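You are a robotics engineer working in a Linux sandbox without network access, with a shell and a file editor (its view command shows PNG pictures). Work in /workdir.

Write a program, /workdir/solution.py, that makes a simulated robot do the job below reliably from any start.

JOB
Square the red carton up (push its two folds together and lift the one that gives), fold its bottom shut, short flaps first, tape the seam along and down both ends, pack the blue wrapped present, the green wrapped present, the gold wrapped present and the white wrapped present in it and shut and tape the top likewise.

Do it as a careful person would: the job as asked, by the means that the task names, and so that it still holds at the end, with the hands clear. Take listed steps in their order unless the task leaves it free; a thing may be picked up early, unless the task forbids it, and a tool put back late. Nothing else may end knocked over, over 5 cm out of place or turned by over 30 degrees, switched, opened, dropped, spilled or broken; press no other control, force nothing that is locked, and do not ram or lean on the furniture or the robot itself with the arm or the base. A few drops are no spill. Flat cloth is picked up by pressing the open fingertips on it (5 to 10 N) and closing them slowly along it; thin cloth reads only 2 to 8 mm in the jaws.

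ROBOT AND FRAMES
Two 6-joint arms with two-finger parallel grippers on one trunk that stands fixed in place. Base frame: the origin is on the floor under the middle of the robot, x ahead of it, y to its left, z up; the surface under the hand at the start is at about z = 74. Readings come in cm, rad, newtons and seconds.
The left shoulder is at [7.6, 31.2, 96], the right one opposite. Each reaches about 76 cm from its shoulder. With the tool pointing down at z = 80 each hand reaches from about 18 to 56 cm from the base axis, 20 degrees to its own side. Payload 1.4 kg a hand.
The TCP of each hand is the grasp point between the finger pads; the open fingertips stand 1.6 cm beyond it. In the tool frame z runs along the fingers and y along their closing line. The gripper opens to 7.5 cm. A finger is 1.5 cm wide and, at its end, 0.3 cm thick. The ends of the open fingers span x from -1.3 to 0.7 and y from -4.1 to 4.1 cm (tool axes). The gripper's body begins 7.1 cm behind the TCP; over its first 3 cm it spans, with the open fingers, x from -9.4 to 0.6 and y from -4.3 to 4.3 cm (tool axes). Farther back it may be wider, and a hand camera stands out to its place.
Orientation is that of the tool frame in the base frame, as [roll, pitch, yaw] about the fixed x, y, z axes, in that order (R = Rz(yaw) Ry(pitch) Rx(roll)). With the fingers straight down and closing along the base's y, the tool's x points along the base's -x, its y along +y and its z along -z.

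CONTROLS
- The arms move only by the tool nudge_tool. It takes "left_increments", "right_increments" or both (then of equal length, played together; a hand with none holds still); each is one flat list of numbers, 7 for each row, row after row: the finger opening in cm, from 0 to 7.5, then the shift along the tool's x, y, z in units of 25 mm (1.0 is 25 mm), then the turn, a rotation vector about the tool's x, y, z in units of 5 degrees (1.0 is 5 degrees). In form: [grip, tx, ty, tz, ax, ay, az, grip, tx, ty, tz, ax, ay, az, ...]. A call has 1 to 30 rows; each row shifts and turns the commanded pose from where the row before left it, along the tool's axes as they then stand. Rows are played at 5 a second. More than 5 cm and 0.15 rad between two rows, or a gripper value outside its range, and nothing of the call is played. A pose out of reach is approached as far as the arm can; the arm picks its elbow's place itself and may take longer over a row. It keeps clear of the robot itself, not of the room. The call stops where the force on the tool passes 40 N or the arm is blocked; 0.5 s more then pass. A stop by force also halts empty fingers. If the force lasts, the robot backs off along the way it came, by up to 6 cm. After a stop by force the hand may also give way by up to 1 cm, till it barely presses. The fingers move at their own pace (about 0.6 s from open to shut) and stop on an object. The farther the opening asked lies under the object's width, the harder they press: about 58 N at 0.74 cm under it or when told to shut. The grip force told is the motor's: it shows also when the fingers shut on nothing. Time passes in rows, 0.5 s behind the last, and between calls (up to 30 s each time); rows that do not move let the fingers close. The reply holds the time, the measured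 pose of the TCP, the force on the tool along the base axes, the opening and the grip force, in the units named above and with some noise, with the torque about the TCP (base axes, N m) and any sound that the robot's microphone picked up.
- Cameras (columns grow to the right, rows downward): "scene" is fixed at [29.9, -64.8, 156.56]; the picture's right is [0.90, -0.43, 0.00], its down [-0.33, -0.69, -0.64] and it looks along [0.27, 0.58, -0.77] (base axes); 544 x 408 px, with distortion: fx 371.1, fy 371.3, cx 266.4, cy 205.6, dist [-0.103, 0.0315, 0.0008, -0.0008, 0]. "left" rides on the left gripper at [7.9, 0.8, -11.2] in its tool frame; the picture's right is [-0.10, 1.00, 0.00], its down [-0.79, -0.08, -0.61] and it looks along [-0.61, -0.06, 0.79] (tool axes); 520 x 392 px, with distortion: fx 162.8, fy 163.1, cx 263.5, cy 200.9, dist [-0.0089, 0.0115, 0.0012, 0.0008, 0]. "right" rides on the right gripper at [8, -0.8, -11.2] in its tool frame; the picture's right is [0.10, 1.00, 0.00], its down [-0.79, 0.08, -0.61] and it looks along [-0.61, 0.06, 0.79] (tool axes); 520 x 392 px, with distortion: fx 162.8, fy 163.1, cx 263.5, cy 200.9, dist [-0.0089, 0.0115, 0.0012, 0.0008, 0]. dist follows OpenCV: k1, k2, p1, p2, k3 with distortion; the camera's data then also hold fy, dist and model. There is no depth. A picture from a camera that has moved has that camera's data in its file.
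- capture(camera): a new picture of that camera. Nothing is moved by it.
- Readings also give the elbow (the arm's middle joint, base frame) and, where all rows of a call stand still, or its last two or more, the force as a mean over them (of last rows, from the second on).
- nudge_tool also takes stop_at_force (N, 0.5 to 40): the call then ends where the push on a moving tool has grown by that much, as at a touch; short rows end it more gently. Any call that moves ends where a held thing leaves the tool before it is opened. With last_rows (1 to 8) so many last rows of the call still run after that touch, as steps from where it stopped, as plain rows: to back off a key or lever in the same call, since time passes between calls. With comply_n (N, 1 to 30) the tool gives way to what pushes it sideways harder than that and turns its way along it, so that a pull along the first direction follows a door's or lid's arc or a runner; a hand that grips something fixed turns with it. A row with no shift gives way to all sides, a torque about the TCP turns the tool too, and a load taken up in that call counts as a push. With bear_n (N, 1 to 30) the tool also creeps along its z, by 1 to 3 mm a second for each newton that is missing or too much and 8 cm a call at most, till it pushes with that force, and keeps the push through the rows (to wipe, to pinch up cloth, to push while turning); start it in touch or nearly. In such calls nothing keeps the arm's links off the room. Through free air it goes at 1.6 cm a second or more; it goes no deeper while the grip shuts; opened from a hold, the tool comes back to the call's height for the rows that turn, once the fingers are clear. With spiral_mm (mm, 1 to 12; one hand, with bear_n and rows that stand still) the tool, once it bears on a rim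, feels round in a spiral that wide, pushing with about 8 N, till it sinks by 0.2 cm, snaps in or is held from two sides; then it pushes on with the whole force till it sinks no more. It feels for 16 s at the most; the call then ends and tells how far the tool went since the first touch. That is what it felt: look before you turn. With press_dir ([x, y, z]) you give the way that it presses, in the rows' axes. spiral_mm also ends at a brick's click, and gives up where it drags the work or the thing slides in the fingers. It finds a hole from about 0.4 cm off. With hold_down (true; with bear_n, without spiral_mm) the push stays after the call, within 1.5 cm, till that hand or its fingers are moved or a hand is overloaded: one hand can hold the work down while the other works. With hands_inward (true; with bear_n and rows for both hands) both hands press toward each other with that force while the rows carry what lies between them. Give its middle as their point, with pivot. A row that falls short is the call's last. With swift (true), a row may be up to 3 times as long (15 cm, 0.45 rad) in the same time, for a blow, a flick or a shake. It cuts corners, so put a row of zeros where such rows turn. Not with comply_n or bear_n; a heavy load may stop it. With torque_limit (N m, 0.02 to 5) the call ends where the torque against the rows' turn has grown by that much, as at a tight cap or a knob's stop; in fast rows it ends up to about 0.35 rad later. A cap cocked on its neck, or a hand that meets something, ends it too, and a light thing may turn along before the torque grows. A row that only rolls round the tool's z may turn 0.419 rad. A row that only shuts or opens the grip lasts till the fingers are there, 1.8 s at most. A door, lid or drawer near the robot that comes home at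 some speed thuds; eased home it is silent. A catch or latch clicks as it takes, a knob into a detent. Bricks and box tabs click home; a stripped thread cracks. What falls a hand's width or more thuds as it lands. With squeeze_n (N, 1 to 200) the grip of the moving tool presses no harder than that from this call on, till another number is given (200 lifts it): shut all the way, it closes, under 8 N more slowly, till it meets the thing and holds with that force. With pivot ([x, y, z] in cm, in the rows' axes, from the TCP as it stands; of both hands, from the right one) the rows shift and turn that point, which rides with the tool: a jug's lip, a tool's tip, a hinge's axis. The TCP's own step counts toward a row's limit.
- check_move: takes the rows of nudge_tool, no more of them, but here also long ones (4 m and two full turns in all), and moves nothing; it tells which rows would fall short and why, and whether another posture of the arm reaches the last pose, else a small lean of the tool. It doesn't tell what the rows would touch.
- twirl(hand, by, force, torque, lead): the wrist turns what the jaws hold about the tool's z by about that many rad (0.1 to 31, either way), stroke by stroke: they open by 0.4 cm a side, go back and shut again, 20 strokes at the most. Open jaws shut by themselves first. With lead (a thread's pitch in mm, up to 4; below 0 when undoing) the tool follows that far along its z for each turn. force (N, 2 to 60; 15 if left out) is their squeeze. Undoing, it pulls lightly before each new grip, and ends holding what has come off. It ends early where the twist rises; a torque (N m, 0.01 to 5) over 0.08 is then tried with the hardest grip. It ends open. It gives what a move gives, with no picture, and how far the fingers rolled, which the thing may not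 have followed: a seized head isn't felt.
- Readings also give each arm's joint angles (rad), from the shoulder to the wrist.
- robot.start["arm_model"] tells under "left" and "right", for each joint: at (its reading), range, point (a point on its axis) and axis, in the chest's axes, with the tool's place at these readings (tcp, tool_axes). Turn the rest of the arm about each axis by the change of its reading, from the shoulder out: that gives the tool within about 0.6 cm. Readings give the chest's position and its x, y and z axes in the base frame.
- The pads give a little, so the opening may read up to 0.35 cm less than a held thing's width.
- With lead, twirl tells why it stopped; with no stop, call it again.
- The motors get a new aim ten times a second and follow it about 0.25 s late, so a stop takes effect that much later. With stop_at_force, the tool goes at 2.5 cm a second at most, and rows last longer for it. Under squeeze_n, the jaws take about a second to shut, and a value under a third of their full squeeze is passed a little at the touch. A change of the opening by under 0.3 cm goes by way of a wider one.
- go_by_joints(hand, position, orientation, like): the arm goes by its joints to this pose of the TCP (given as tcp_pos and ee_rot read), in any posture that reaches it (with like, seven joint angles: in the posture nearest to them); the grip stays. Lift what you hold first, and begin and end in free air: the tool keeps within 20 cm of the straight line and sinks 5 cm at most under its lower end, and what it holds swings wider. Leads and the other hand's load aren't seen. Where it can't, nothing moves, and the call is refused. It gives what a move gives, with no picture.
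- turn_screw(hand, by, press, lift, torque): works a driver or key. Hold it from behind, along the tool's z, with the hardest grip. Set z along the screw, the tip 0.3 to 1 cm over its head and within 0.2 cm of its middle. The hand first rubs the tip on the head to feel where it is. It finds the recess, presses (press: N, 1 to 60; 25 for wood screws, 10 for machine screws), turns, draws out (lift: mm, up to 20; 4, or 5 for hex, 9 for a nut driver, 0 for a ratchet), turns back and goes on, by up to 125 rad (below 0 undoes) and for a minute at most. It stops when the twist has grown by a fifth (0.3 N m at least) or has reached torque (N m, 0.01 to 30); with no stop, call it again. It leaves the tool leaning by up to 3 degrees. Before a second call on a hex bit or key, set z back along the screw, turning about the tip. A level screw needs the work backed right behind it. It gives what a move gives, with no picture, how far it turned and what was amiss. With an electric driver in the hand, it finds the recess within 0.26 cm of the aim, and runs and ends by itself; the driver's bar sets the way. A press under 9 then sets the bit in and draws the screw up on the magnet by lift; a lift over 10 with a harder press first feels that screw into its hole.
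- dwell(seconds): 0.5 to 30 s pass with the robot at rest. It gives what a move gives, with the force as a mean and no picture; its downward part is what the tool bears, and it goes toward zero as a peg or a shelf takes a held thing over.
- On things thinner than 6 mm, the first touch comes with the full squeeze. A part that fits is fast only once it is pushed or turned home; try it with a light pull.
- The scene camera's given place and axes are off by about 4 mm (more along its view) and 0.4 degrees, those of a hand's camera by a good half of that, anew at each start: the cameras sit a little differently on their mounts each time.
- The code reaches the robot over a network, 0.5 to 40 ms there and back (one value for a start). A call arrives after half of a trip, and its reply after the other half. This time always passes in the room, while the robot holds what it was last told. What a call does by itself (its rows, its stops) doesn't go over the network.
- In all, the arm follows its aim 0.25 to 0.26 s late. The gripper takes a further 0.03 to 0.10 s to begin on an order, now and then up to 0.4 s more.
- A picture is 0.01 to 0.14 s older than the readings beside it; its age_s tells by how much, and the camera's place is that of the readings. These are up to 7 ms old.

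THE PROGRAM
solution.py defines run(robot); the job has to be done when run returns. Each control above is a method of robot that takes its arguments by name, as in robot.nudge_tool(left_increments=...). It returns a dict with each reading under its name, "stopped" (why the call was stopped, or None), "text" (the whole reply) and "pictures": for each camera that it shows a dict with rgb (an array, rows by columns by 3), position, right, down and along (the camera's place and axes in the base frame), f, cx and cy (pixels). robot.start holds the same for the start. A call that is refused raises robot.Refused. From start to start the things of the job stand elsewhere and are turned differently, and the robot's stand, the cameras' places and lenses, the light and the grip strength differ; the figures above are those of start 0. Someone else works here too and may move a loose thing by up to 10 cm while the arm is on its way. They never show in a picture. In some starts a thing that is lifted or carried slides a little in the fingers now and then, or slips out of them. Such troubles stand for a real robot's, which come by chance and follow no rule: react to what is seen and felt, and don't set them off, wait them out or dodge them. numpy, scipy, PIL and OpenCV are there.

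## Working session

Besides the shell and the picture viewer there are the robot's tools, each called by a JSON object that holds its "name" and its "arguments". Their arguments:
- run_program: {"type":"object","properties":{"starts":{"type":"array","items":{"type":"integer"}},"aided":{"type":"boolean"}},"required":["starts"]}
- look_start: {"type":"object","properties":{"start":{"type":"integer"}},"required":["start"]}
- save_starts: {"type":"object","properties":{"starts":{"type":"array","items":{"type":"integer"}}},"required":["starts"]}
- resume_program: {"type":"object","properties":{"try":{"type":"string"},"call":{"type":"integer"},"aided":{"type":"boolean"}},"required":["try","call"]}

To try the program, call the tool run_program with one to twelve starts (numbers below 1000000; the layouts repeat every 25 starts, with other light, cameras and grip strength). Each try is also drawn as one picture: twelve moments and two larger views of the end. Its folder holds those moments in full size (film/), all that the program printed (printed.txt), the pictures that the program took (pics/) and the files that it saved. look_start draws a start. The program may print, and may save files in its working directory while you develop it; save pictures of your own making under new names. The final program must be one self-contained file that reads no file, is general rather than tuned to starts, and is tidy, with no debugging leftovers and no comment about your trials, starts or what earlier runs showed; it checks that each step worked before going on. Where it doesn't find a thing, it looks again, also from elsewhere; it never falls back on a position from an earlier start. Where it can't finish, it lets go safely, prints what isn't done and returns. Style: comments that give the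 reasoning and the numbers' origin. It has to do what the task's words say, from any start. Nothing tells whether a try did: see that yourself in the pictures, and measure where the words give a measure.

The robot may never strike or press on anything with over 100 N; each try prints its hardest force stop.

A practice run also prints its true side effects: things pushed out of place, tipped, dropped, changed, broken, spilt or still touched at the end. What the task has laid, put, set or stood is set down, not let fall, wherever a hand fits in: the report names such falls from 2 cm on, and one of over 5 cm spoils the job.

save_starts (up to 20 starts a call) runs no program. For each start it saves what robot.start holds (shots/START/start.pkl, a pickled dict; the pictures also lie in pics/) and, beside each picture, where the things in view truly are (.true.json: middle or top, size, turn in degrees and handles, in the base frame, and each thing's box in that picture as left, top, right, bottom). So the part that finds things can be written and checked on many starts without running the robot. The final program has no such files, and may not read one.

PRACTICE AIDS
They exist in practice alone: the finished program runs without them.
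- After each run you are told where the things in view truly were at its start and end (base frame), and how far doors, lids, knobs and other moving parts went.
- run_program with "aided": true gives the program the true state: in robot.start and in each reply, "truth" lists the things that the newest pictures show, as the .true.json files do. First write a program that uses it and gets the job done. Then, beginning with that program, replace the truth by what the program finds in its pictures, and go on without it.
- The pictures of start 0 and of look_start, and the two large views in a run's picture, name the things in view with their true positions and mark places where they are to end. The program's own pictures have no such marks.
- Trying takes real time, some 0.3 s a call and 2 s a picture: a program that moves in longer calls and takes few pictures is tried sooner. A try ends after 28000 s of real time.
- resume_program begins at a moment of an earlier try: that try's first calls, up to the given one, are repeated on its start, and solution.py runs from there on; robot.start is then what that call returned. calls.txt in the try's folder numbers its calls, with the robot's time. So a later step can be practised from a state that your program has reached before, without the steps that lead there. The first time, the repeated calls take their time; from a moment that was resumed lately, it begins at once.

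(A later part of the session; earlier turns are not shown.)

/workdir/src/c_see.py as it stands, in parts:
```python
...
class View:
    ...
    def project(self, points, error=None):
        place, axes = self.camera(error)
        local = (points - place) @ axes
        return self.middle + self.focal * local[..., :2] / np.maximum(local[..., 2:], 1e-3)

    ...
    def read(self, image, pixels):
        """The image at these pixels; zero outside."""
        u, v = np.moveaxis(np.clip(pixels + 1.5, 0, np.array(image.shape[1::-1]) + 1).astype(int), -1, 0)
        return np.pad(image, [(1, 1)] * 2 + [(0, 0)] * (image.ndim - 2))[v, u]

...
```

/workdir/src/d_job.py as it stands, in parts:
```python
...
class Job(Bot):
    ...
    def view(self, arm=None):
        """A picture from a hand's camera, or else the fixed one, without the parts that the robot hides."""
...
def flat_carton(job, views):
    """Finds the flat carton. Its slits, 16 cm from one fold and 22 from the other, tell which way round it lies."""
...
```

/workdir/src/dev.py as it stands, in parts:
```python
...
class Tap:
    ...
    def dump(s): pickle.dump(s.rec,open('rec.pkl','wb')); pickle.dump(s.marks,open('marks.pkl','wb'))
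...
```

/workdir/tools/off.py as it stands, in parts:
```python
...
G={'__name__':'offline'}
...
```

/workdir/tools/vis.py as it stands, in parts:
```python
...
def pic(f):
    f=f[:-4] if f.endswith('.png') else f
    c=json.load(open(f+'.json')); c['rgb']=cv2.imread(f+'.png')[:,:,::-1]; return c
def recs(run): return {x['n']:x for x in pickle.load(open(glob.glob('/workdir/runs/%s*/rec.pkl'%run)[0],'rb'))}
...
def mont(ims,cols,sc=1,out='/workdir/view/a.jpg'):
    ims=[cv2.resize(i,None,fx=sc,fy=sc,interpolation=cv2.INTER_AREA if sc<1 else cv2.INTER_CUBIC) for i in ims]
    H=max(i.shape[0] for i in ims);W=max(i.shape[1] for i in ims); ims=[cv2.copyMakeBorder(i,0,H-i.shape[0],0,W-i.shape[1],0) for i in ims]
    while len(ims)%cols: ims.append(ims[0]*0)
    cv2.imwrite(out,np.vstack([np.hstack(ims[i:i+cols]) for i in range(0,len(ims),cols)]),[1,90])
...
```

```bash
cd /workdir; cat src/d_job.py src/e_square.py
```

```text
# ---------------------------------------------------------------- what is known of the table

class Job(Bot):
    """The robot and what its pictures have shown of the things."""

    def __init__(self, robot):
        super().__init__(robot)
        self.carton = None
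        self.places = {}                  # x, y and yaw of the presents, the gun and the leaflet
        self.front = None                 # x of the table's front edge

    def spot(self, pose, height=0):
        return X * col(pose[0]) + Y * col(pose[1]) + Z * (self.table + height)

    def expect(self, carton):
        self.carton, self.things['carton'] = carton, [carton.bounds()]

    def note(self, name, pose):
        """Notes where a thing lies, and the boxes that cover it."""
        foot, axes = self.spot(pose), rot(Z, pose[2])
        if name == 'leaflet':
            lean, face = np.degrees(np.arctan2(LEAFLET[0] / 2, LEAFLET[2])), LEAFLET * [.5, 0, 1]
            boxes = [Box(foot + axes @ (face / 2 + 3 * X), axes @ rot(Y, lean), [6 * cos(lean), LEAFLET[1], norm(face) + 2])]
        elif name == 'gun':
            up = GUN_HALF * Z
            parts = [(X + up, 0, 2 * HANDLE), (ROLL + up, 0, [10, 10, 5.8]), (ROLL + up, 45, [10, 10, 5.8]),
                     (mix(ROLL, ROLLER, .7) + up, azimuth(ROLLER - ROLL), [10, 3, 5.8])]
            boxes = [Box(foot + axes @ middle, axes @ rot(Z, yaw), size) for middle, yaw, size in parts]
        else:
            size = PRESENTS[name][0]
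            boxes = [Box(foot + size[2] / 2 * Z, axes, size)]
        self.places[name], self.things[name] = np.array(pose), boxes

    def view(self, arm=None):
        """A picture from a hand's camera, or else the fixed one, without the parts that the robot hides."""
        name = arm.name if arm else 'scene'
        reply = self.robot.capture(camera=name)
        self.state = {**self.state, **reply}
        view = View(reply['pictures'][name], arm.reading()[0] if arm else None)
        if arm:
            p, R = arm.reading()
            half = arm.gap() / 2
            for s in (1, -1):
                finger = [(x, s * (half + y), z) for z, xs, ys in ((1.6, (-1.3, .7), (0, .35)), (-7.1, (-9.4, .7), (0, 2.9)))
                          for x in xs for y in ys]
                view.hide(p + finger @ R.T, 3)
            view.hide(p + grid((-9.4, .8), (-4.8, 4.8), (-7, -10.3)) @ R.T, 3)
            view.hide(p + np.vstack([grid((-4.4, -.3), (-4, 4), (-9, -15.5))]) @ R.T, 3)
            view.arm = arm
            view.error = np.r_[arm.offset / 2, rot(Z, arm.bearing(p)) @ arm.slant]
        for other in (self.left, self.right):
            centres, radii = other.balls(inverse(other.side, *other.pose())[0], other.gap())
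            if other is not arm:
                view.cover(centres, radii + 1.5)
        return view

    def hide_things(self, view, ignore=()):
        for name in self.places:
            if name != 'leaflet' and name not in ignore:
                for box in self.things.get(name, ()):
                    view.hide(box.corners(), 4)

    def match(self, views, guesses, doubt):
        """Fits the carton to pictures, from each guess and then from farther off, as it may have been moved."""
        borders = [view.border(view.carton_mask()) for view in views]
        errors, best = [view.error for view in views], (-1,)
        for stray in (0, 0, 3, 3, 6, 6, 6, 9, 9, 9, 9, 9):
            for guess in guesses:
                start = guess.numbers + stray * np.r_[self.random.normal(0, [.7, .7, 2]), np.zeros(9)]
                for view, error in zip(views, errors):
                    view.error = error
                numbers, shares = fit(lambda n: carton_solid(n, guess.stance, self.table), start,
                                      doubt, views, borders, reach=14 if best[0] < 0 else 30)
                # A guess that puts the outline out of sight gets no credit for it.
                share = shares[:, 0].sum() / (shares[:, 1].sum() + 10)
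                if share > best[0]:
                    best = share, Carton(numbers, guess.stance, self.table), [view.error for view in views], shares
            if best[0] > .72:
                break
            doubt = np.maximum(doubt, np.r_[5, 5, 15, np.zeros(9)])
        for view, error in zip(views, best[2]):
            view.error = error
        return best

    def look(self, *arms, shift=2., rack=3., flaps=4., guesses=()):
        """Finds the carton anew, and with it how far these hands are from their readings. Returns the views."""
        views = [self.view(arm) for arm in (None, *arms)]
        for view in views:
            self.hide_things(view)
        doubt = np.r_[shift, shift, 3 * shift, rack, np.broadcast_to(flaps, 4), np.zeros(4)]
        share, carton, _, shares = self.match(views, [self.carton, *guesses], doubt)
        if share < .5:
            raise Trouble('the carton is not as expected')
        self.expect(carton)
        for view, (found, _) in zip(views[1:], shares[1:]):
            if found > 15:
                view.arm.correct(view.error)
        return views

    def overlook(self):
        """Takes the hands to where their cameras see the whole table."""
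        for arm, x, R in ((self.right, [32, -30, 106], aim(0, 68)), (self.left, [32, 14, 106], aim(-15, 66))):
            arm.at = TIP
            self.travel(arm, np.array(x, float), R, 0)

    def find(self, name, views, near=None):
        """Looks for a present or the gun, all over the table or near a place. Tells whether it was found."""
        gun = name == 'gun'
        yaws = np.arange(-90, 90, 9) if gun else np.arange(0, 180, 20)
        if near is None:
            poses = grid(np.arange(20, 76, 1 + gun), np.arange(-80, -10, 2) if gun else np.arange(-30, 42), yaws)
        else:
            poses = grid(np.arange(-13, 14) + near[0], np.arange(-13, 14) + near[1], yaws)
        found = [locate([view], gun_marks() if gun else present_marks(name), poses, self.table) for view in views]
        pose, score = max(found, key=lambda one: one[1])
        if score > (.5 if gun else .22):
            self.note(name, pose)
        return score > (.5 if gun else .22)


def flat_carton(job, views):
    """Finds the flat carton. Its slits, 16 cm from one fold and 22 from the other, tell which way round it lies."""
    guesses = []
    for view in views[1:]:
        red = view.on_level(np.argwhere(view.carton_mask())[:, ::-1], job.table + 1)
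        if len(red) > 500:
            middle, (a, b), yaw = cv2.minAreaRect(red[:, :2].astype(np.float32))
            guesses.append(Carton([*middle, wrap(yaw + 90 * (b > a) + 90, 180) - 90, 2] + [0] * 8, ON_LONG_WALL, job.table))
    doubt = np.r_[5, 5, 20, np.zeros(9)]
    share, carton = job.match(views, guesses, doubt)[:2] if guesses else (0, None)
    if share < .6:
        raise Trouble('the flat carton is not to be seen')

    def slit(along):
        spots = grid(along + np.arange(-1.4, 1.5, .2), np.r_[-12:-5.5:.5, 6:12.5:.5], [0]) @ rot(Z, carton.yaw).T
        depth = 0
        for view in views:
            pixels = view.project(job.spot(carton.numbers, 1.2) + spots)
            light = view.read(view.light * view.open, pixels).reshape(15, -1)
            depth += ((1 - light.min(0) / (np.median(light, 0) + 1)) * light.all(0)).sum()
        return depth

    if slit(LONG - SHORT) > slit(SHORT - LONG):
        carton = job.match(views, [carton.changed(carton.numbers[:3] + [0, 0, 180])], doubt)[1]
    job.expect(carton)
    for view in views[1:]:
        view.arm.correct(view.error)


def survey(job):
    """Finds the carton, the presents, the gun, the leaflet and the table's edges."""
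    left, right = job.left, job.right
    job.things = {'unseen': [Box([50, -20, job.table], np.eye(3), [60, 140, 24])]}
    job.overlook()
    views = [job.view(arm) for arm in (None, left, right)]
    flat_carton(job, views)
    job.note('leaflet', locate(views[1:], leaflet_marks(), grid(range(50, 96), range(-54, 10, 3), range(-36, 37, 3)), job.table)[0])
    # Closer looks, and from other places as long as something is missing.
    missing, seen = ['gun', *PRESENTS], {left: [views[1]], right: [views[2]]}
    for x, aside in ((41, 0), (30, 10), (44, 18), (30, -8)):
        for arm, y, names in ((right, -50 - aside / 2, ['gun']), (left, 4 + aside, list(PRESENTS))):
            if set(names) & set(missing):
                job.travel(arm, np.array([x, y, 100.]), aim(.7 * arm.bearing(np.array([x, y, 0])), 66), 0)
                seen[arm].append(job.look(arm, shift=.2, rack=0, flaps=0)[1])
                missing = [name for name in missing if name not in names or not job.find(name, seen[arm])]
    if missing:
        raise Trouble('not found: ' + ', '.join(missing))
    del job.things['unseen']
    views = seen[left] + seen[right]
    for view in views:
        job.hide_things(view)
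        view.hide(job.carton.bounds().corners(), 4)
    # All things lie on the table, so its edges are sought from the outermost on.
    near, side = min(pose[0] for pose in job.places.values()) + 1, max(job.places[name][1] for name in PRESENTS)
    job.front = near - table_edge(views, grid([near], range(-65, int(side)), [job.table]), -X)
    side += table_edge(seen[left], grid(range(int(near), int(near) + 45), [side], [job.table]), Y)
    # Beside the table stands a sideboard, a hand's width higher and with tall things on it; to the right is a wall.
    job.things['room'] = [Box([70, side + 23, job.table], np.eye(3), [60, 40, 18]),
                          Box([75, side + 37, job.table], np.eye(3), [50, 40, 64]),
                          Box([50, side - 125, job.table], np.eye(3), [140, 40, 200])]


# ---------------------------------------------------------------- squaring up
FOLD = LONG + SHORT                       # from the middle of the flat carton to a fold
FLAT = np.array([FOLD + .2, WALLS[0] + FLAP])


def footprint_room(job, poses, half, ignore=()):
    """How far a rectangle on the table, at each of these poses, keeps from the things."""
    rim = np.vstack([grid(np.linspace(-1, 1, 13), (-1, 1), [0]), grid((-1, 1), np.linspace(-1, 1, 9), [0])]) * [*half, 0]
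    turns, middles = rot(Z, poses[:, 2]), job.spot(poses.T, 2)[:, None]
    room = np.full(len(poses), 20.)
    for box in job.boxes(('carton', *ignore)):
        inside = abs((box.centre - middles) @ turns)[:, 0, :2] - half
        room = np.minimum(room, np.minimum(box.distance(middles + rim @ np.swapaxes(turns, 1, 2)).min(1), inside.max(1) + 20 * (inside.max(1) > 0)))
    return room


def at_fold(job, arm, pose, along, lean, angles):
    """A hand's fingertips at its fold, as the right fold rises about the crease 16 cm from it.

    The fingers slope by 40 degrees: upright ones would load the wrist too much at the 13 N that start the creases.
    """
    e, t = az(pose[2]), az(pose[2] + 90)
    R = frame(arm.side * e * np.tan(np.radians(40)) - Z + t * col(lean), -t)
    middle = job.spot(pose, BOARD) + t * col(along)
    if arm is job.left:
        return [(middle - (FOLD + .25 + 1.2) * e, R)]
    return [(middle + (LONG - SHORT) * e + (2 * SHORT + .5 + 1.2 * (a == 0)) * (e * cos(a) + Z * sin(a)), R) for a in angles]


FOLD_HOLDS = grid((-3.5, -2, 0, 2, 3.5), (.15, .35))
FOLD_COST = .03 * abs(FOLD_HOLDS[:, 0] + 1) + .5 * FOLD_HOLDS[:, 1]


def squaring_score(job, poses):
    """How well the flat carton could be squared at each of these poses."""
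    score = np.minimum(footprint_room(job, poses, FLAT) + .6, (poses[:, 0] - 9 - job.front) / 2)
    alive = score > 0
    for arm in (job.left, job.right):
        ways = at_fold(job, arm, poses[alive].T[..., None], *FOLD_HOLDS.T, (0, 60, 130))
        rating = job.rate(arm, [(x + Z * .6, R) for x, R in ways], .4, ('carton', 'arm'), .6)
        score[alive] = np.minimum(score[alive], (rating - FOLD_COST + FOLD_COST.min()).max(1))
    # The squared tube is then clamped from both sides, which suits the arms best straight ahead of them.
    tube = job.spot(poses.T) - SHORT * az(poses[:, 2])
    return score - (np.maximum(abs(tube[:, :2] - [42, -11]) - [5, 6], 0) / 10).sum(1) - np.maximum(abs(wrap(poses[:, 2] + 85)) - 15, 0) / 25


def drag_way(job):
    """Poses by which the flat carton gets to a good place for squaring, clear of the things."""
    now = job.carton.numbers[:3]
    axes = [np.arange(-12, 13) * 1.5, np.arange(-16, 17) * 1.5, wrap(-85 - now[2]) // 12 * 6 + np.arange(-20, 21) * 6]
    poses, shape = now + grid(*axes), [len(axis) for axis in axes]
    room = np.minimum(footprint_room(job, poses, FLAT), poses[:, 0] - 6 - job.front)
    toll = (1 + 4 * np.maximum(2 - room, 0) ** 2).reshape(shape)
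    cost = np.where((poses == now).all(1), 0, np.inf).reshape(shape)
    steps = generate_binary_structure(3, 3)
    for _ in range(60):
        for around, length in ((generate_binary_structure(3, 1), 1), (generate_binary_structure(3, 2), 1.4), (steps, 1.7)):
            cost = np.minimum(cost, minimum_filter(cost, footprint=around, mode='nearest') + length * toll)
    good = np.nonzero((room > 0) & (abs(wrap(poses[:, 2] + 85)) < 32))[0]
    merit = squaring_score(job, poses[good]) - .006 * cost.ravel()[good]
    way = [np.array(np.unravel_index(good[merit.argmax()], shape))]
    while cost[tuple(way[0])] > 0:
        moves = grid(*[(-1, 0, 1)] * 3).astype(int)
        near = np.clip(way[0] + moves, 0, np.array(shape) - 1)
        way.insert(0, near[np.argmin(cost[tuple(near.T)] + np.where(moves.any(1), .99 * norm(moves), 1e9) * toll[tuple(way[0])])])
    return poses[np.ravel_multi_index(np.array(way).T, shape)]


def drag(job, way):
    """Drags the flat carton under two fingertips. Only steep ones grip it better than the table does."""
    spots = grid(np.linspace(-16, 16, 9), (-10, -5, 0, 5, 10))
    options = np.array([(*spot, heading, dip) for spot in spots for heading in (-30, 0, 30) for dip in (62, 70, 80)])

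    def track(arm, u, v, heading, dip):
        points = [job.spot(pose, 1.1) + az(pose[2]) * col(u) + az(pose[2] + 90) * col(v) for pose in way]
        return [(x, aim(arm.bearing(x) + heading, dip)) for x in points]

    merits = []
    for arm in (job.left, job.right):
        poses = track(arm, *options.T)
        rating = job.rate(arm, [(x + Z, R) for x, R in poses[::3] + poses[-1:]], 0, ('carton', 'arm'), 1)
        merits.append((np.minimum(rating, .5) + options[:, 3] / 60 - abs(options[:, 2]) / 600).reshape(len(spots), -1))
    # The farther apart, the better they turn it; the left one has to stay left of the other, and the middle between.
    ends = [np.array([x for x, _ in track(job.left, *spots.T, 0, 90)])[k] for k in (0, -1)]
    apart = np.minimum(*[norm(x[:, None] - x) * ((x[:, None] - x)[..., 1] > 8) for x in ends])
    pairs = np.minimum(merits[0].max(1)[:, None], merits[1].max(1)) + np.minimum(apart, 28) / 25 - norm(spots[:, None] + spots) / 60
    tracks = {arm: track(arm, *options.reshape(len(spots), -1, 4)[k, merit[k].argmax()])
              for arm, merit, k in zip((job.left, job.right), merits, np.unravel_index(pairs.argmax(), pairs.shape))}
    for arm, poses in tracks.items():
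        job.travel(arm, poses[0][0] + 4 * Z, poses[0][1], 0)
    job.move({arm: [Aim(*poses[0], force=-Z), Aim(force=-3.5 * Z)] for arm, poses in tracks.items()}, 1)
    # The soft arms would trail by over 1 cm, so they lead with the table's friction.
    job.move({arm: [Aim(x, R, force=1.5 * (x - before) / max(norm(x - before), .7) - 3.5 * Z)
                    for (before, _), (x, R) in zip(poses, poses[1:])] for arm, poses in tracks.items()}, .8)
    job.move({arm: [Aim(arm.point()), Aim(arm.point() + 12 * Z, aim(arm.bearing(arm.p), 52))] for arm in tracks}, 2)
    job.expect(job.carton.changed(way[-1]))
    job.look(job.left, job.right, shift=4, rack=0, flaps=0)


def lay_out(job):
    """Drags the flat carton to where both hands get at its folds, unless it lies well."""
    for _ in range(8):
        now = squaring_score(job, job.carton.numbers[None, :3])[0]
        if now > .6:
            return
        way = drag_way(job)
        if squaring_score(job, way[-1:])[0] < now + .25:
            return
        drag(job, way[:9])


def square(job):
    """Pushes the folds together, lifts the right one, and bends the tube past square so that it stays so."""
    left, right = job.left, job.right
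    lay_out(job)
    holds, gaps = {}, {left: 0, right: .75}          # the right fold nests in the slot between the fingertips
    for arm in gaps:
        arm.at = TIP
        holds[arm] = job.choose(arm, FOLD_HOLDS, lambda *hold: [
            (x + .6 * Z, R) for x, R in at_fold(job, arm, job.carton.numbers, *hold, (0, 60, 130))], .4, ('carton', 'arm'), FOLD_COST, .6)
        x, R = at_fold(job, arm, job.carton.numbers, *holds[arm], [0])[0]
        job.travel(arm, x + 8 * Z, R, gaps[arm])
    job.look(left, right, shift=.5, rack=0, flaps=0)
    e = az(job.carton.yaw)
    starts = {arm: at_fold(job, arm, job.carton.numbers, *holds[arm], [0])[0] for arm in gaps}
    job.move({arm: [Aim(x + 1.5 * Z, R)] for arm, (x, R) in starts.items()}, 1.5)
    job.move({arm: [Aim(x, force=-2 * Z)] for arm, (x, R) in starts.items()}, .6)
    job.move({arm: [Aim(arm.point() + 1.2 * arm.side * e, force=arm.side * e - Z)] for arm in gaps}, .2)

    def push(force, x, step=1.):
        if not job.move({left: [Aim(force=force * e - 3 * Z)], right: [Aim(x, force=-force * e)]}, step):
            raise Trouble('the folds do not give')

    job.move({left: [Aim(force=7 * e - 3 * Z)], right: [Aim(force=-7 * e - Z)]}, .5)
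    fold = right.point()
    hinge = fold - (2 * SHORT + .4) * e
    for force in range(7, 23, 3):
        push(force, fold + 2.5 * Z, .5)
        if (fold - right.point()) @ e > 2.2:
            raise Trouble('the fingers slipped off the fold')
        if (right.point() - fold)[2] > 1.9:
            break

    def arc(angle, out=0.):
        return hinge + (2 * SHORT + out) * (e * cos(angle) + Z * sin(angle))

    for angle, force in ((20, 9), (30, 6), (45, 4), (60, 3), (70, 3)):
        push(force, arc(angle, .3))
        if norm(right.point() - hinge) < 2 * SHORT - 2.5:
            raise Trouble('the fingers slipped off the fold')
    # The jaws now straddle the rising corner and press it down, which pins the tube while the left hand leaves.
    inward = right.R[:, 2]
    right.move(arc(75) + inward, grip=3, force=3 * inward, step=.4)
    right.move(arc(88) + inward, force=-2 * e - 5 * Z, step=1)
    job.move({left: [Aim(left.aimed() - 2 * e + 6 * Z), Aim(left.aimed() - 10 * e + 16 * Z)]}, 2)
    # The creases spring back by about 45 degrees; beyond 135 the flaps jam.
    job.move({right: [Aim(arc(angle) + inward, force=-e - 4 * Z) for angle in (100, 112, 124, 132)]}, 1)
    job.move({right: [Aim(arc(angle) + inward * depth) for angle, depth in ((117, .5), (102, .5), (90, .5), (80, -1), (75, -4), (75, -9))]}, 1)
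    middle = hinge - LONG * e
    flat, pose = job.carton, [*(job.carton.centre + (middle - job.carton.centre) @ e * e)[:2], job.carton.yaw]
    job.expect(flat.changed(pose, 86))
    job.overlook()
    job.look(left, right, rack=15, flaps=0, guesses=[flat.changed(pose, 50), flat])
    if job.carton.rack < 76:
        raise Trouble('the carton did not stay square')


# ---------------------------------------------------------------- turning and swivelling

def turn_over(job, axis, angle, goal):
    """Clamps the carton between the open fingertips of both hands and turns it a quarter about one of its own axes."""
    hands, gap, force = (job.left, job.right), 6, 8
    half = (LONG if axis is X else SHORT) + BOARD

    def stage(t):
        """The carton on its way. It is lifted by just 2 cm, so that it could not fall far."""
        u = np.clip((t - .12) / .76, 0, 1)
        now = job.carton.numbers[:3]
        return job.carton.changed(mix(now, goal, u), stance=rot(axis, angle * u) @ job.carton.stance), u, min(2, 17 * t, 17 - 17 * t)

    def clamp(arm, t, bearing, first, last, back=0):
        carton, u, lift = stage(t)
        leftwards = rot(Z, carton.yaw) @ axis
        leftwards = leftwards * np.sign(leftwards[1])
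        # The fingers lean off the clamp's axis in a direction that turns with the carton.
        swing = bearing + angle * u * (rot(Z, carton.yaw) @ axis @ leftwards)
        lean, slope = rot(leftwards, swing) @ np.cross(leftwards, Z), mix(first, last, u)
        z = -arm.side * leftwards * col(cos(slope)) + lean * col(sin(slope))
        return carton.centre + lift * Z + arm.side * leftwards * (half + .3 + back), frame(z, -lean), -arm.side * leftwards

    ways, options = {}, grid(range(-150, 240, 10), range(5, 50, 10), range(5, 50, 10))
    for arm in hands:
        arm.at = TIP
        ways[arm] = job.choose(arm, options, lambda *way: [clamp(arm, t, *way, back) for t, back in (
            (0, 3), (0, 0), (.12, 0), (.3, 0), (.5, 0), (.7, 0), (.88, 0), (1, 0), (1, 3))], gap, ('carton', 'arm'), room=1.5)
        job.travel(arm, *clamp(arm, 0, *ways[arm], 4)[:2], gap)
    job.look(*hands, shift=.7, flaps=0)

    def go(stages, step):
        aims = {arm: [] for arm in hands}
        for arm in hands:
            for t, back, push in stages:
                x, R, inward = clamp(arm, t, *ways[arm], back)
                aims[arm].append(Aim(x - .3 * Z * (t == 1), R, gap, push * inward))
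        if not job.move(aims, step):
            raise Trouble('the hands were stopped while turning the carton')

    go([(0, 2, 0)], 1.5)
    go([(0, 0, 0), (0, 0, 2), (0, 0, force)], .5)
    go([(t, 0, force) for t in np.linspace(.12, .88, 11)], 1.3)
    go([(1, 0, force), (1, 0, 0), (1, 1.5, 0), (1, 4, 0)], .7)
    before = job.carton
    job.expect(stage(1)[0])
    job.look(*hands, flaps=0, guesses=[before])
    if not np.allclose(job.carton.stance, rot(axis, angle) @ before.stance):
        raise Trouble('the carton did not turn')


def swivel(job, goal):
    """Pinches a standing long flap and slides the carton to the goal."""
    arm = job.right

    def pinch(t, along, lean, way, above=0):
        x, y, yaw = mix(job.carton.numbers[:3], goal, t)
        z = -Z * col(cos(lean)) - az(yaw) * col(sin(lean))
        point = job.spot((x, y), job.carton.rim[2] - job.table + FLAP - 2.2 + above) - (SHORT + BOARD / 2) * az(yaw + 90)
        return point + az(yaw) * col(along), frame(z, np.cross(az(yaw + 90) * col(way), z))

    arm.at, options = TIP, grid((-6, -3, 0, 3, 6), range(-50, 51, 10), (1, -1))
    hold = job.choose(arm, options, lambda *hold: [pinch(t, *hold, above) for t, above in (
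        (0, 6), (0, 0), (.33, 0), (.67, 0), (1, 0), (1, 5))], 5, ('carton',), abs(options[:, 0]) * .02)
    job.travel(arm, *pinch(0, *hold, 6), 5)
    job.look(arm, shift=.7)
    arm.move(*pinch(0, *hold, 3))
    arm.move(*pinch(0, *hold), step=1)
    arm.move(grip=0)
    job.move({arm: [pinch(t, *hold) for t in np.linspace(.1, 1, 10)]}, 1.5)
    arm.move(grip=4)
    arm.move(*pinch(1, *hold, 7), step=1.5)
    job.expect(job.carton.changed(goal))
    job.look(arm)
```

```bash
cd /workdir; cat src/dev.py src/exp.py tools/mk.sh tools/dry.py tools/vis.py tools/last.sh; cat tools/off.py 2>/dev/null; cat /tmp/t9.py
```

```text
# ---- development only
import pickle, os, copy, glob, time
np.set_printoptions(precision=2, suppress=True, linewidth=170)
LOG=open('log.txt','w') if __name__!='offline' else None
def log(*a): print(*a,file=LOG,flush=True)
def f1(v,d=1): return ','.join('%.*f'%(d,x) for x in v)
QUIET=[True]
def freeze(b):
    return copy.deepcopy(dict(job={k:v for k,v in b.__dict__.items() if k not in('robot','state','left','right')},arms={a.name:{k:v for k,v in a.__dict__.items() if k!='bot'} for a in (b.left,b.right)}))
def plain(x):
    if isinstance(x,(Box,Carton)): return {'__c':type(x).__name__,**x.__dict__}
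    if isinstance(x,dict): return {k:plain(v) for k,v in x.items()}
    if isinstance(x,list): return [plain(v) for v in x]
    return x
def fancy(x):
    if isinstance(x,dict) and '__c' in x: o=object.__new__(globals()[x['__c']]); o.__dict__.update({k:v for k,v in x.items() if k!='__c'}); return o
    if isinstance(x,dict): return {k:fancy(v) for k,v in x.items()}
    if isinstance(x,list): return [fancy(v) for v in x]
    return x
def thaw(b,d):
    d=fancy(d); b.__dict__.update(d['job'])
    for a in (b.left,b.right): a.__dict__.update(d['arms'][a.name])
class Tap:
    def __init__(s,r): s.r=r; s.start=r.start; s.Refused=r.Refused; s.n=0; s.rec=[]; s.bot=None; s.last=r.start; s.marks={}; s.T={}
    def __getattr__(s,k):
        def call(**kw):
            before=plain(freeze(s.bot)) if k=='capture' else None
            r=getattr(s.r,k)(**kw); s.n+=1; s.last={**s.last,**r}; b=s.bot
            s.rec.append({**{k:v for k,v in s.last.items() if k!='pictures'},'what':k,'kw':kw if k=='capture' else None,'n':s.n,'job':before})
            extra=[l[:110] for l in r['text'].split('\n') if l and not l.startswith(('time_s','left_','right_','chest','taken','stops so')) and 'allow a turn' not in l]
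            if extra: log('   !!',s.n,extra)
            if k=='nudge_tool' and not QUIET[0]:
                b.state=r
                log(s.n,' | '.join('%s %s e %s F %s g%.1f'%(a.name[0],f1(a.point()),f1(a.point()-a.aimed()),f1(a.pushing(),0),a.gap()) for a in (b.left,b.right) if a.name+'_increments' in kw),state(b))
            return r
        return call
    def dump(s): pickle.dump(s.rec,open('rec.pkl','wb')); pickle.dump(s.marks,open('marks.pkl','wb'))
def parts(b): return {t['name'][4:].replace('carton ',''):t for t in b.robot.last.get('truth',[]) if 'red carton' in t['name']}
def true_centre(b):
    T=parts(b)
    for p,q in (('carton','back wall'),('left wall','right wall'),('left wall','back wall')):
        if p in T and q in T and (q!='back wall' or p=='carton'): return (np.array(T[p]['centre'])+T[q]['centre'])/2
def state(b):
    T=parts(b); c=T.get('carton'); C=true_centre(b)
    if not T: return ''
    return 'T %s/%s r%s %s'%(f1(C) if C is not None else '-','%.0f'%c['yaw'] if c else '-','%.0f'%T['left wall']['now'] if 'left wall' in T else '-',' '.join('%s%.0f'%(''.join(w[0] for w in k.split()[:2]),t['now']) for k,t in sorted(T.items()) if 'flap' in k and abs(t['now'])>2.5))
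def note(b,*a): log(b.robot.n,*a,state(b))
def truth(b,name): return [t for t in b.robot.last.get('truth',[]) if t['name']==name]
def shot(b,c): return b.robot.capture(camera=c)['pictures'][c]
def _wrap():
    m,ch,nt=Job.match,Bot.choose,Job.note
    def match(s,views,guesses,doubt):
        t=time.process_time(); r=m(s,views,guesses,doubt); c=r[1]
        log(s.robot.n,'see %s/%.0f r%.0f f%s q%.2f'%(f1(c.centre),c.yaw,c.rack,f1(c.upper,0),r[0]),' '.join('%d/%d'%tuple(x) for x in r[3]),*['%s %s'%(v.arm.name[0],f1(v.error)) for v in views if v.arm],state(s),'%.0fs'%(time.process_time()-t) if time.process_time()-t>2 else ''); return r
    def choose(s,arm,options,poses,gap,ignore=(),cost=0,room=2.):
        sc=s.rate(arm,poses(*options.T),gap,ignore,room); k=np.argmax(sc-cost); log('   pick',sys._getframe(1).f_code.co_name,arm.name,'%.2f'%sc[k],options[k]); return ch(s,arm,options,poses,gap,ignore,cost,room)
    Job.match,Bot.choose=match,choose
import sys
_wrap()
def run(robot):
    tap=Tap(robot); b=Job(tap); tap.bot=b; first=0
    if os.getcwd()=='/tmp/dry': robot.setup(b)
    elif RESUME:
        first=RESUME[1]; tap.n,d,_=pickle.load(open(glob.glob('/workdir/runs/%s*/marks.pkl'%RESUME[0])[0],'rb'))[first]; thaw(b,d)
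    names=[n for n,_ in PLAN]; first=getattr(robot,'first',first) if os.getcwd()=='/tmp/dry' else first
    try:
        for name,step in PLAN[names.index(first) if first else 0:]:
            tap.marks[name]=(tap.n,plain(freeze(b)),{k:v for k,v in b.state.items() if k!='pictures'}); log('==',name,tap.n,'t%.0f'%b.state['time_s']); step(b)
            if name==LAST: break
        else: name=None
        name=(names+['end'])[names.index(name)+1] if name else 'end'
        tap.marks[name]=(tap.n,plain(freeze(b)),{k:v for k,v in b.state.items() if k!='pictures'}); log('==',name,tap.n,'t%.0f'%b.state['time_s'])
    except Trouble as e:
        log('TROUBLE',e); shot(b,'scene')
        if os.getcwd()=='/tmp/dry': raise
    finally: b.robot.dump()
RESUME=None; LAST=None
def sq(b): QUIET[0]=True; square(b)
PLAN=[('survey',survey),('square',sq),('turn1',lambda b:turn_over(b,X,-90,np.array([45,-17,-75.]))),('swivel',lambda b:swivel(b,np.array([45,-19,-10.])))]
cd /workdir; cat src/[a-z]_*.py src/dev.py src/exp.py > solution.py; tools/dry.py $1; grep -E 'pick' /tmp/dry/log.txt
#!/usr/bin/env python3
"""dry.py : plays solution.py on ideal arms, with the world frozen"""
import sys,os,pickle,numpy as np,runpy,glob,time
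sys.path.insert(0,'/workdir/tools'); from off import Rotation as Rot
os.makedirs('/tmp/dry',exist_ok=True); os.chdir('/tmp/dry')
M=runpy.run_path('/workdir/solution.py'); run,n=M['RESUME']
if run:
    rec=pickle.load(open(glob.glob('/workdir/runs/%s*/rec.pkl'%run)[0],'rb')); x=[x for x in rec if x['n']==n][0]
    tr={}
    for y in rec:
        if y['n']<=n: tr.update({t['name']+str(t.get('size')):t for t in y.get('truth',[])})
else:
    import json; k=sys.argv[1]; x=pickle.load(open('/workdir/shots/%s/start.pkl'%k,'rb')); tr={}
    for f in glob.glob('/workdir/shots/%s/pics/*.true.json'%k): tr.update({t['name']+str(t.get('size')):t for t in json.load(open(f))['things']})
class Fake:
    Refused=RuntimeError
    def __init__(s):
        s.start={k:v for k,v in x.items() if k not in('arms','what','n')}; s.start['truth']=list(tr.values()); s.r=dict(s.start,text='',stopped=None); s.t=0
        s.cmd={h:(x['arms'][h].get('cmd') or x['arms'][h]['command']) if run else (np.array(x[h+'_tcp_pos']),Rot.from_euler('xyz',x[h+'_ee_rot']).as_matrix()) for h in ('left','right')}
    def capture(s,camera): return dict(s.r,pictures={camera:{}})
    def dwell(s,seconds): return s.r
    def nudge_tool(s,**k):
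        s.r=dict(s.r)
        for h in s.cmd:
            if h+'_increments' not in k: continue
            p,R=s.cmd[h]
            for row in np.reshape(k[h+'_increments'],(-1,7)): p=p+R@row[1:4]*2.5; R=R@Rot.from_rotvec(row[4:]*np.radians(5)).as_matrix()
            s.cmd[h]=(p,R); p,R=getattr(s.bot,h).p,getattr(s.bot,h).R; s.r.update({h+'_tcp_pos':p,h+'_ee_rot':Rot.from_matrix(R).as_euler('xyz'),h+'_finger_gap':row[0]})
        s.t+=.5+.2*len(list(k.values())[0])/7
        return s.r
try: f=Fake(); t0=time.time(); M['run'](f); print('dry ok sim %.0f cpu %.1f'%(f.t,time.time()-t0))
except Exception as e:
    import traceback; print(''.join('  line %d %s\n'%(f.lineno,f.line[:140]) for f in traceback.extract_tb(e.__traceback__) if f.filename.endswith('solution.py') and f.name not in('play','row','move','shift','run')),repr(e)); sys.exit(1)
import sys; sys.path.insert(0,'/workdir/tools')
from off import *; import off,json,glob,pickle,os
def pic(f):
    f=f[:-4] if f.endswith('.png') else f
    c=json.load(open(f+'.json')); c['rgb']=cv2.imread(f+'.png')[:,:,::-1]; return c
def recs(run): return {x['n']:x for x in pickle.load(open(glob.glob('/workdir/runs/%s*/rec.pkl'%run)[0],'rb'))}
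def tpose(x,h): return np.array(x[h+'_tcp_pos']),Rotation.from_euler('xyz',x[h+'_ee_rot']).as_matrix()
def draw(v,solid,spacing=.6,border=None):
    im=v.rgb[:,:,::-1].astype(np.uint8).copy(); im[~v.open]=im[~v.open]//2+np.array([60,0,0],np.uint8)
    if border is not None:
        for p in border[0].round().astype(int): cv2.circle(im,tuple(map(int,p)),0,(255,255,0))
    for s in (solid if isinstance(solid,list) else [solid]):
        m=edge_marks(s,spacing); on,_=outline(v,s,m)
        for p in v.project(marked(s,m[0][on],m[1][on])): cv2.circle(im,(int(p[0]+.5),int(p[1]+.5)),1,(0,255,0),-1)
    return im
def mont(ims,cols,sc=1,out='/workdir/view/a.jpg'):
    ims=[cv2.resize(i,None,fx=sc,fy=sc,interpolation=cv2.INTER_AREA if sc<1 else cv2.INTER_CUBIC) for i in ims]
    H=max(i.shape[0] for i in ims);W=max(i.shape[1] for i in ims); ims=[cv2.copyMakeBorder(i,0,H-i.shape[0],0,W-i.shape[1],0) for i in ims]
    while len(ims)%cols: ims.append(ims[0]*0)
    cv2.imwrite(out,np.vstack([np.hstack(ims[i:i+cols]) for i in range(0,len(ims),cols)]),[1,90])
def hand_mask(v,p,R,gap):
    """own gripper"""
    v.open&=~grow((abs(v.red)<.3)&(abs(v.blue)<.27)&(v.light<125)&(np.arange(v.red.shape[0])[:,None]>165),1)
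#!/bin/bash
# last.sh ncols scale npics
cd /workdir; R=$(ls -d runs/*|tail -1); cut -c1-220 $R/log.txt | grep -v ' shot '
[ -n "$3" ] && FLIP=1 tools/sheet.py view/a.jpg $1 $2 $(ls $R/pics/*.png | tail -$3)
import sys,glob; sys.path.insert(0,'/workdir/tools')
G={'__name__':'offline'}
for f in sorted(glob.glob('/workdir/src/[a-z]_*.py'))+['/workdir/src/dev.py']: exec(compile(open(f).read(),f,'exec'),G)
globals().update({k:v for k,v in G.items() if not k.startswith('__')})
import sys; sys.path.insert(0,'/workdir/tools')
from vis import *; import time
# survey on recorded pictures
ims=[]; OUT={}
class Play:
    def __init__(s,run): s.R=recs(run); s.run=run; s.start=s.R[2]; s.n=0; s.last={}; s.q={'scene':[2,2,2,2,2,2,2],'left':[3,6,6,6,6],'right':[4,7,7,7,7]}
    def capture(s,camera):
        n=s.q[camera].pop(0); return {**s.R[n],'pictures':{camera:pic('/workdir/runs/%s/pics/%03d_%s'%(s.run,n,camera))}}
off.G['log']=lambda *a:None
for k in range(100,112):
    j=Job(Play('043_start%d'%k)); j.travel=lambda *a:None; t0=time.time(); V=[]; vw=j.view; j.view=lambda a=None:(V.append(vw(a)),V[-1])[1]
    fd=j.find
    def find(name,views,near=None):
        if fd(name,views): return True
        if len(views)>2:
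            t=[t for x in j.robot.R.values() for t in x['truth'] if t['name']=='wrapped present' and t['size'][0]==PRESENTS[name][0][0]][0]; j.note(name,[*t['centre'][:2],t['yaw']]); print('(MISSED %s)'%name,end=''); ims.extend(draw(v,[]) for v in views[:2]); return True
    j.find=find
    survey(j); print(k,j.carton.numbers[:3],'front',j.front.round(1),'side',(j.things['room'][0].centre[1]-23).round(1),'leaf',j.places['leaflet'],'%.0fs'%(time.time()-t0),end=' ')
    OUT[k]=plain(freeze(j)); t0=time.time(); s=squaring_score(j,j.carton.numbers[None,:3])[0]; w=drag_way(j); print('sq %.2f -> %.2f'%(s,squaring_score(j,w[-1:])[0]),w[-1],len(w),'%.0fs'%(time.time()-t0))
    if k in(103,): ims+=[draw(v,j.carton.solid) for v in V[:3]]
pickle.dump(OUT,open('/workdir/view/surveys.pkl','wb')); mont(ims,3)
```

```bash
cd /workdir; tools/sheet.py view/a.jpg 4 0.75 runs/043_start103/pics/002_scene.png runs/043_start103/pics/003_left.png runs/043_start103/pics/004_right.png runs/043_start103/pics/007_right.png runs/043_start104/pics/002_scene.png runs/043_start104/pics/003_left.png runs/043_start104/pics/004_right.png runs/043_start104/pics/007_right.png runs/043_start109/pics/002_scene.png runs/043_start109/pics/003_left.png runs/043_start109/pics/004_right.png runs/043_start109/pics/007_right.png; cat tools/sheet.py | head -20
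```

```text
#!/usr/bin/env python3
"""sheet.py out cols scale files..."""
import sys,cv2,numpy as np,os
out,cols,sc=sys.argv[1],int(sys.argv[2]),float(sys.argv[3]); ims=[]
for f in sys.argv[4:]:
    crop=None
    if '@' in f: f,c=f.split('@'); crop=[int(x) for x in c.split(',')]
    im=cv2.imread(f)
    if 'right' in f or 'left' in f:
        if os.environ.get('FLIP'): im=im[::-1,::-1].copy()
    if crop: im=im[crop[1]:crop[3],crop[0]:crop[2]]
    im=cv2.resize(im,None,fx=sc,fy=sc,interpolation=cv2.INTER_CUBIC if sc>1 else cv2.INTER_AREA)
    cv2.putText(im,os.path.basename(f)[:-4],(3,14),0,0.5,(0,255,0),1); ims.append(im)
H=max(i.shape[0] for i in ims);W=max(i.shape[1] for i in ims)
ims=[cv2.copyMakeBorder(i,0,H-i.shape[0],0,W-i.shape[1],0) for i in ims]
while len(ims)%cols: ims.append(ims[0]*0)
cv2.imwrite(out,np.vstack([np.hstack(ims[i:i+cols]) for i in range(0,len(ims),cols)]),[1,92])
```

View /workdir/view/a.jpg

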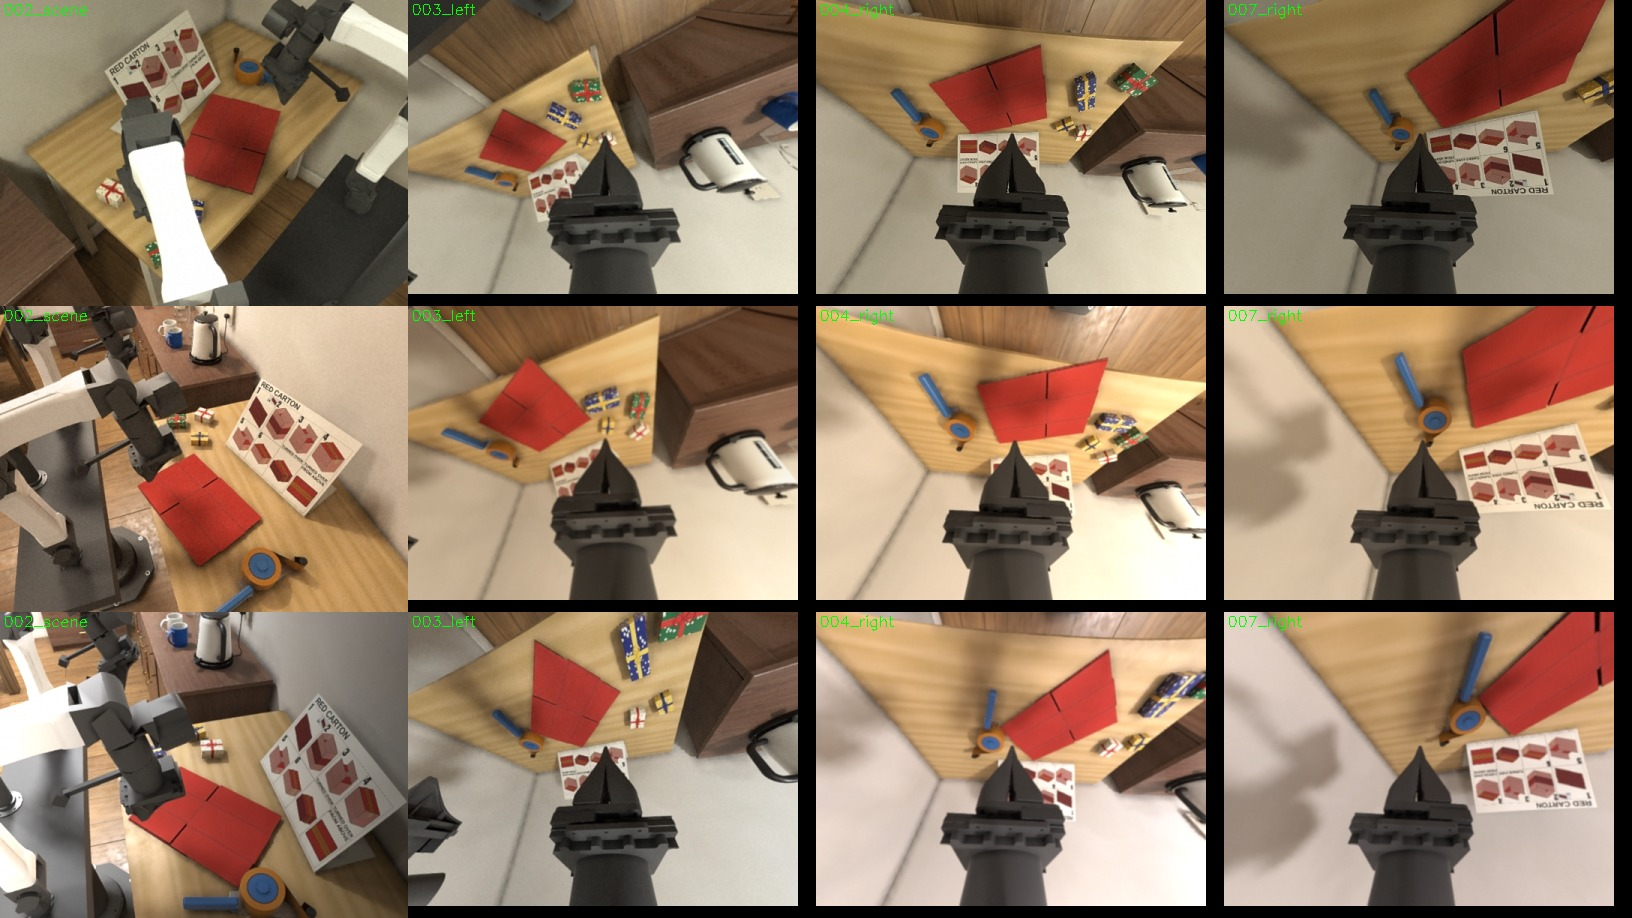

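```bash
cd /workdir; cat > /tmp/t10.py <<'E'
import sys; sys.path.insert(0,'/workdir/tools')
from vis import *; import time
class Play:
    def __init__(s,run): s.R=recs(run); s.run=run; s.start=s.R[2]; s.n=0; s.last={}; s.q={'scene':[2,2,2,2,2,2,2],'left':[3,6,6,6,6],'right':[4,7,7,7,7]}
    def capture(s,camera):
        n=s.q[camera].pop(0); return {**s.R[n],'pictures':{camera:pic('/workdir/runs/%s/pics/%03d_%s'%(s.run,n,camera))}}
off.G['log']=lambda *a:None
rows=[];D={}
for k in range(100,112):
    j=Job(Play('043_start%d'%k)); V=[j.view(a) for a in (None,j.left,j.right)]; flat_carton(j,V)
    T=[t for x in j.robot.R.values() for t in x['truth']]
    for v in V: v.arm=None
    lf=[t for t in T if 'leaf' in t['name'] or 'instr' in t['name']]
    print(k,lf[0] if lf else sorted({t['name'] for t in T}))
    D[k]=[v.__dict__ for v in V]
    tiles=[]
    for v in V:
        g=np.stack(np.meshgrid(np.arange(10,50,.25),np.arange(-70,30,.25),indexing='ij'),-1)
        P=np.concatenate([g,np.full(g.shape[:2]+(1,),74.)],-1)
        tiles.append(v.read(v.rgb*v.open[...,None],v.project(P))[:,:,::-1].astype(np.uint8))
    rows+=tiles
pickle.dump(D,open('/tmp/views.pkl','wb'))
mont(rows[:],6,.65)
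E
python3 /tmp/t10.py | cut -c1-250
```

```text
100 ['blue tape gun', 'red carton', 'red carton back bottom flap', 'red carton back top flap', 'red carton back wall', 'red carton front bottom flap', 'red carton front top flap', 'red carton inside', 'red carton left bottom flap', 'red carton left t
101 ['blue tape gun', 'red carton', 'red carton back bottom flap', 'red carton back top flap', 'red carton back wall', 'red carton front bottom flap', 'red carton front top flap', 'red carton inside', 'red carton left bottom flap', 'red carton left t
102 {'name': 'carton leaflet', 'centre': [73.6, -18.3, 87.3], 'size': [42.0, 19.3, 26.5], 'yaw': -103.0, 'tilt': 0, 'foot_top_z': [74.0, 100.5]}
103 ['blue tape gun', 'red carton', 'red carton back bottom flap', 'red carton back top flap', 'red carton back wall', 'red carton front bottom flap', 'red carton front top flap', 'red carton inside', 'red carton left bottom flap', 'red carton left t
104 ['blue tape gun', 'red carton', 'red carton back bottom flap', 'red carton back top flap', 'red carton back wall', 'red carton front bottom flap', 'red carton front top flap', 'red carton inside', 'red carton left bottom flap', 'red carton left t
105 ['blue tape gun', 'red carton', 'red carton back bottom flap', 'red carton back top flap', 'red carton back wall', 'red carton front bottom flap', 'red carton front top flap', 'red carton inside', 'red carton left bottom flap', 'red carton left t
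106 ['blue tape gun', 'red carton', 'red carton back bottom flap', 'red carton back top flap', 'red carton back wall', 'red carton front bottom flap', 'red carton front top flap', 'red carton inside', 'red carton left bottom flap', 'red carton left t
107 {'name': 'carton leaflet', 'centre': [68.0, -20.0, 87.3], 'size': [42.0, 19.3, 26.5], 'yaw': -92.0, 'tilt': 0, 'foot_top_z': [74.0, 100.5]}
108 ['blue tape gun', 'red carton back bottom flap', 'red carton back top flap', 'red carton back wall', 'red carton front bottom flap', 'red carton front top flap', 'red carton inside', 'red carton left bottom flap', 'red carton left top flap', 'red
109 ['blue tape gun', 'red carton', 'red carton back bottom flap', 'red carton back top flap', 'red carton back wall', 'red carton front bottom flap', 'red carton front top flap', 'red carton inside', 'red carton left bottom flap', 'red carton left t
110 ['blue tape gun', 'red carton', 'red carton back bottom flap', 'red carton back top flap', 'red carton back wall', 'red carton front bottom flap', 'red carton front top flap', 'red carton inside', 'red carton left bottom flap', 'red carton left t
111 ['blue tape gun', 'red carton', 'red carton back bottom flap', 'red carton back top flap', 'red carton back wall', 'red carton front bottom flap', 'red carton front top flap', 'red carton inside', 'red carton left bottom flap', 'red carton left t
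```

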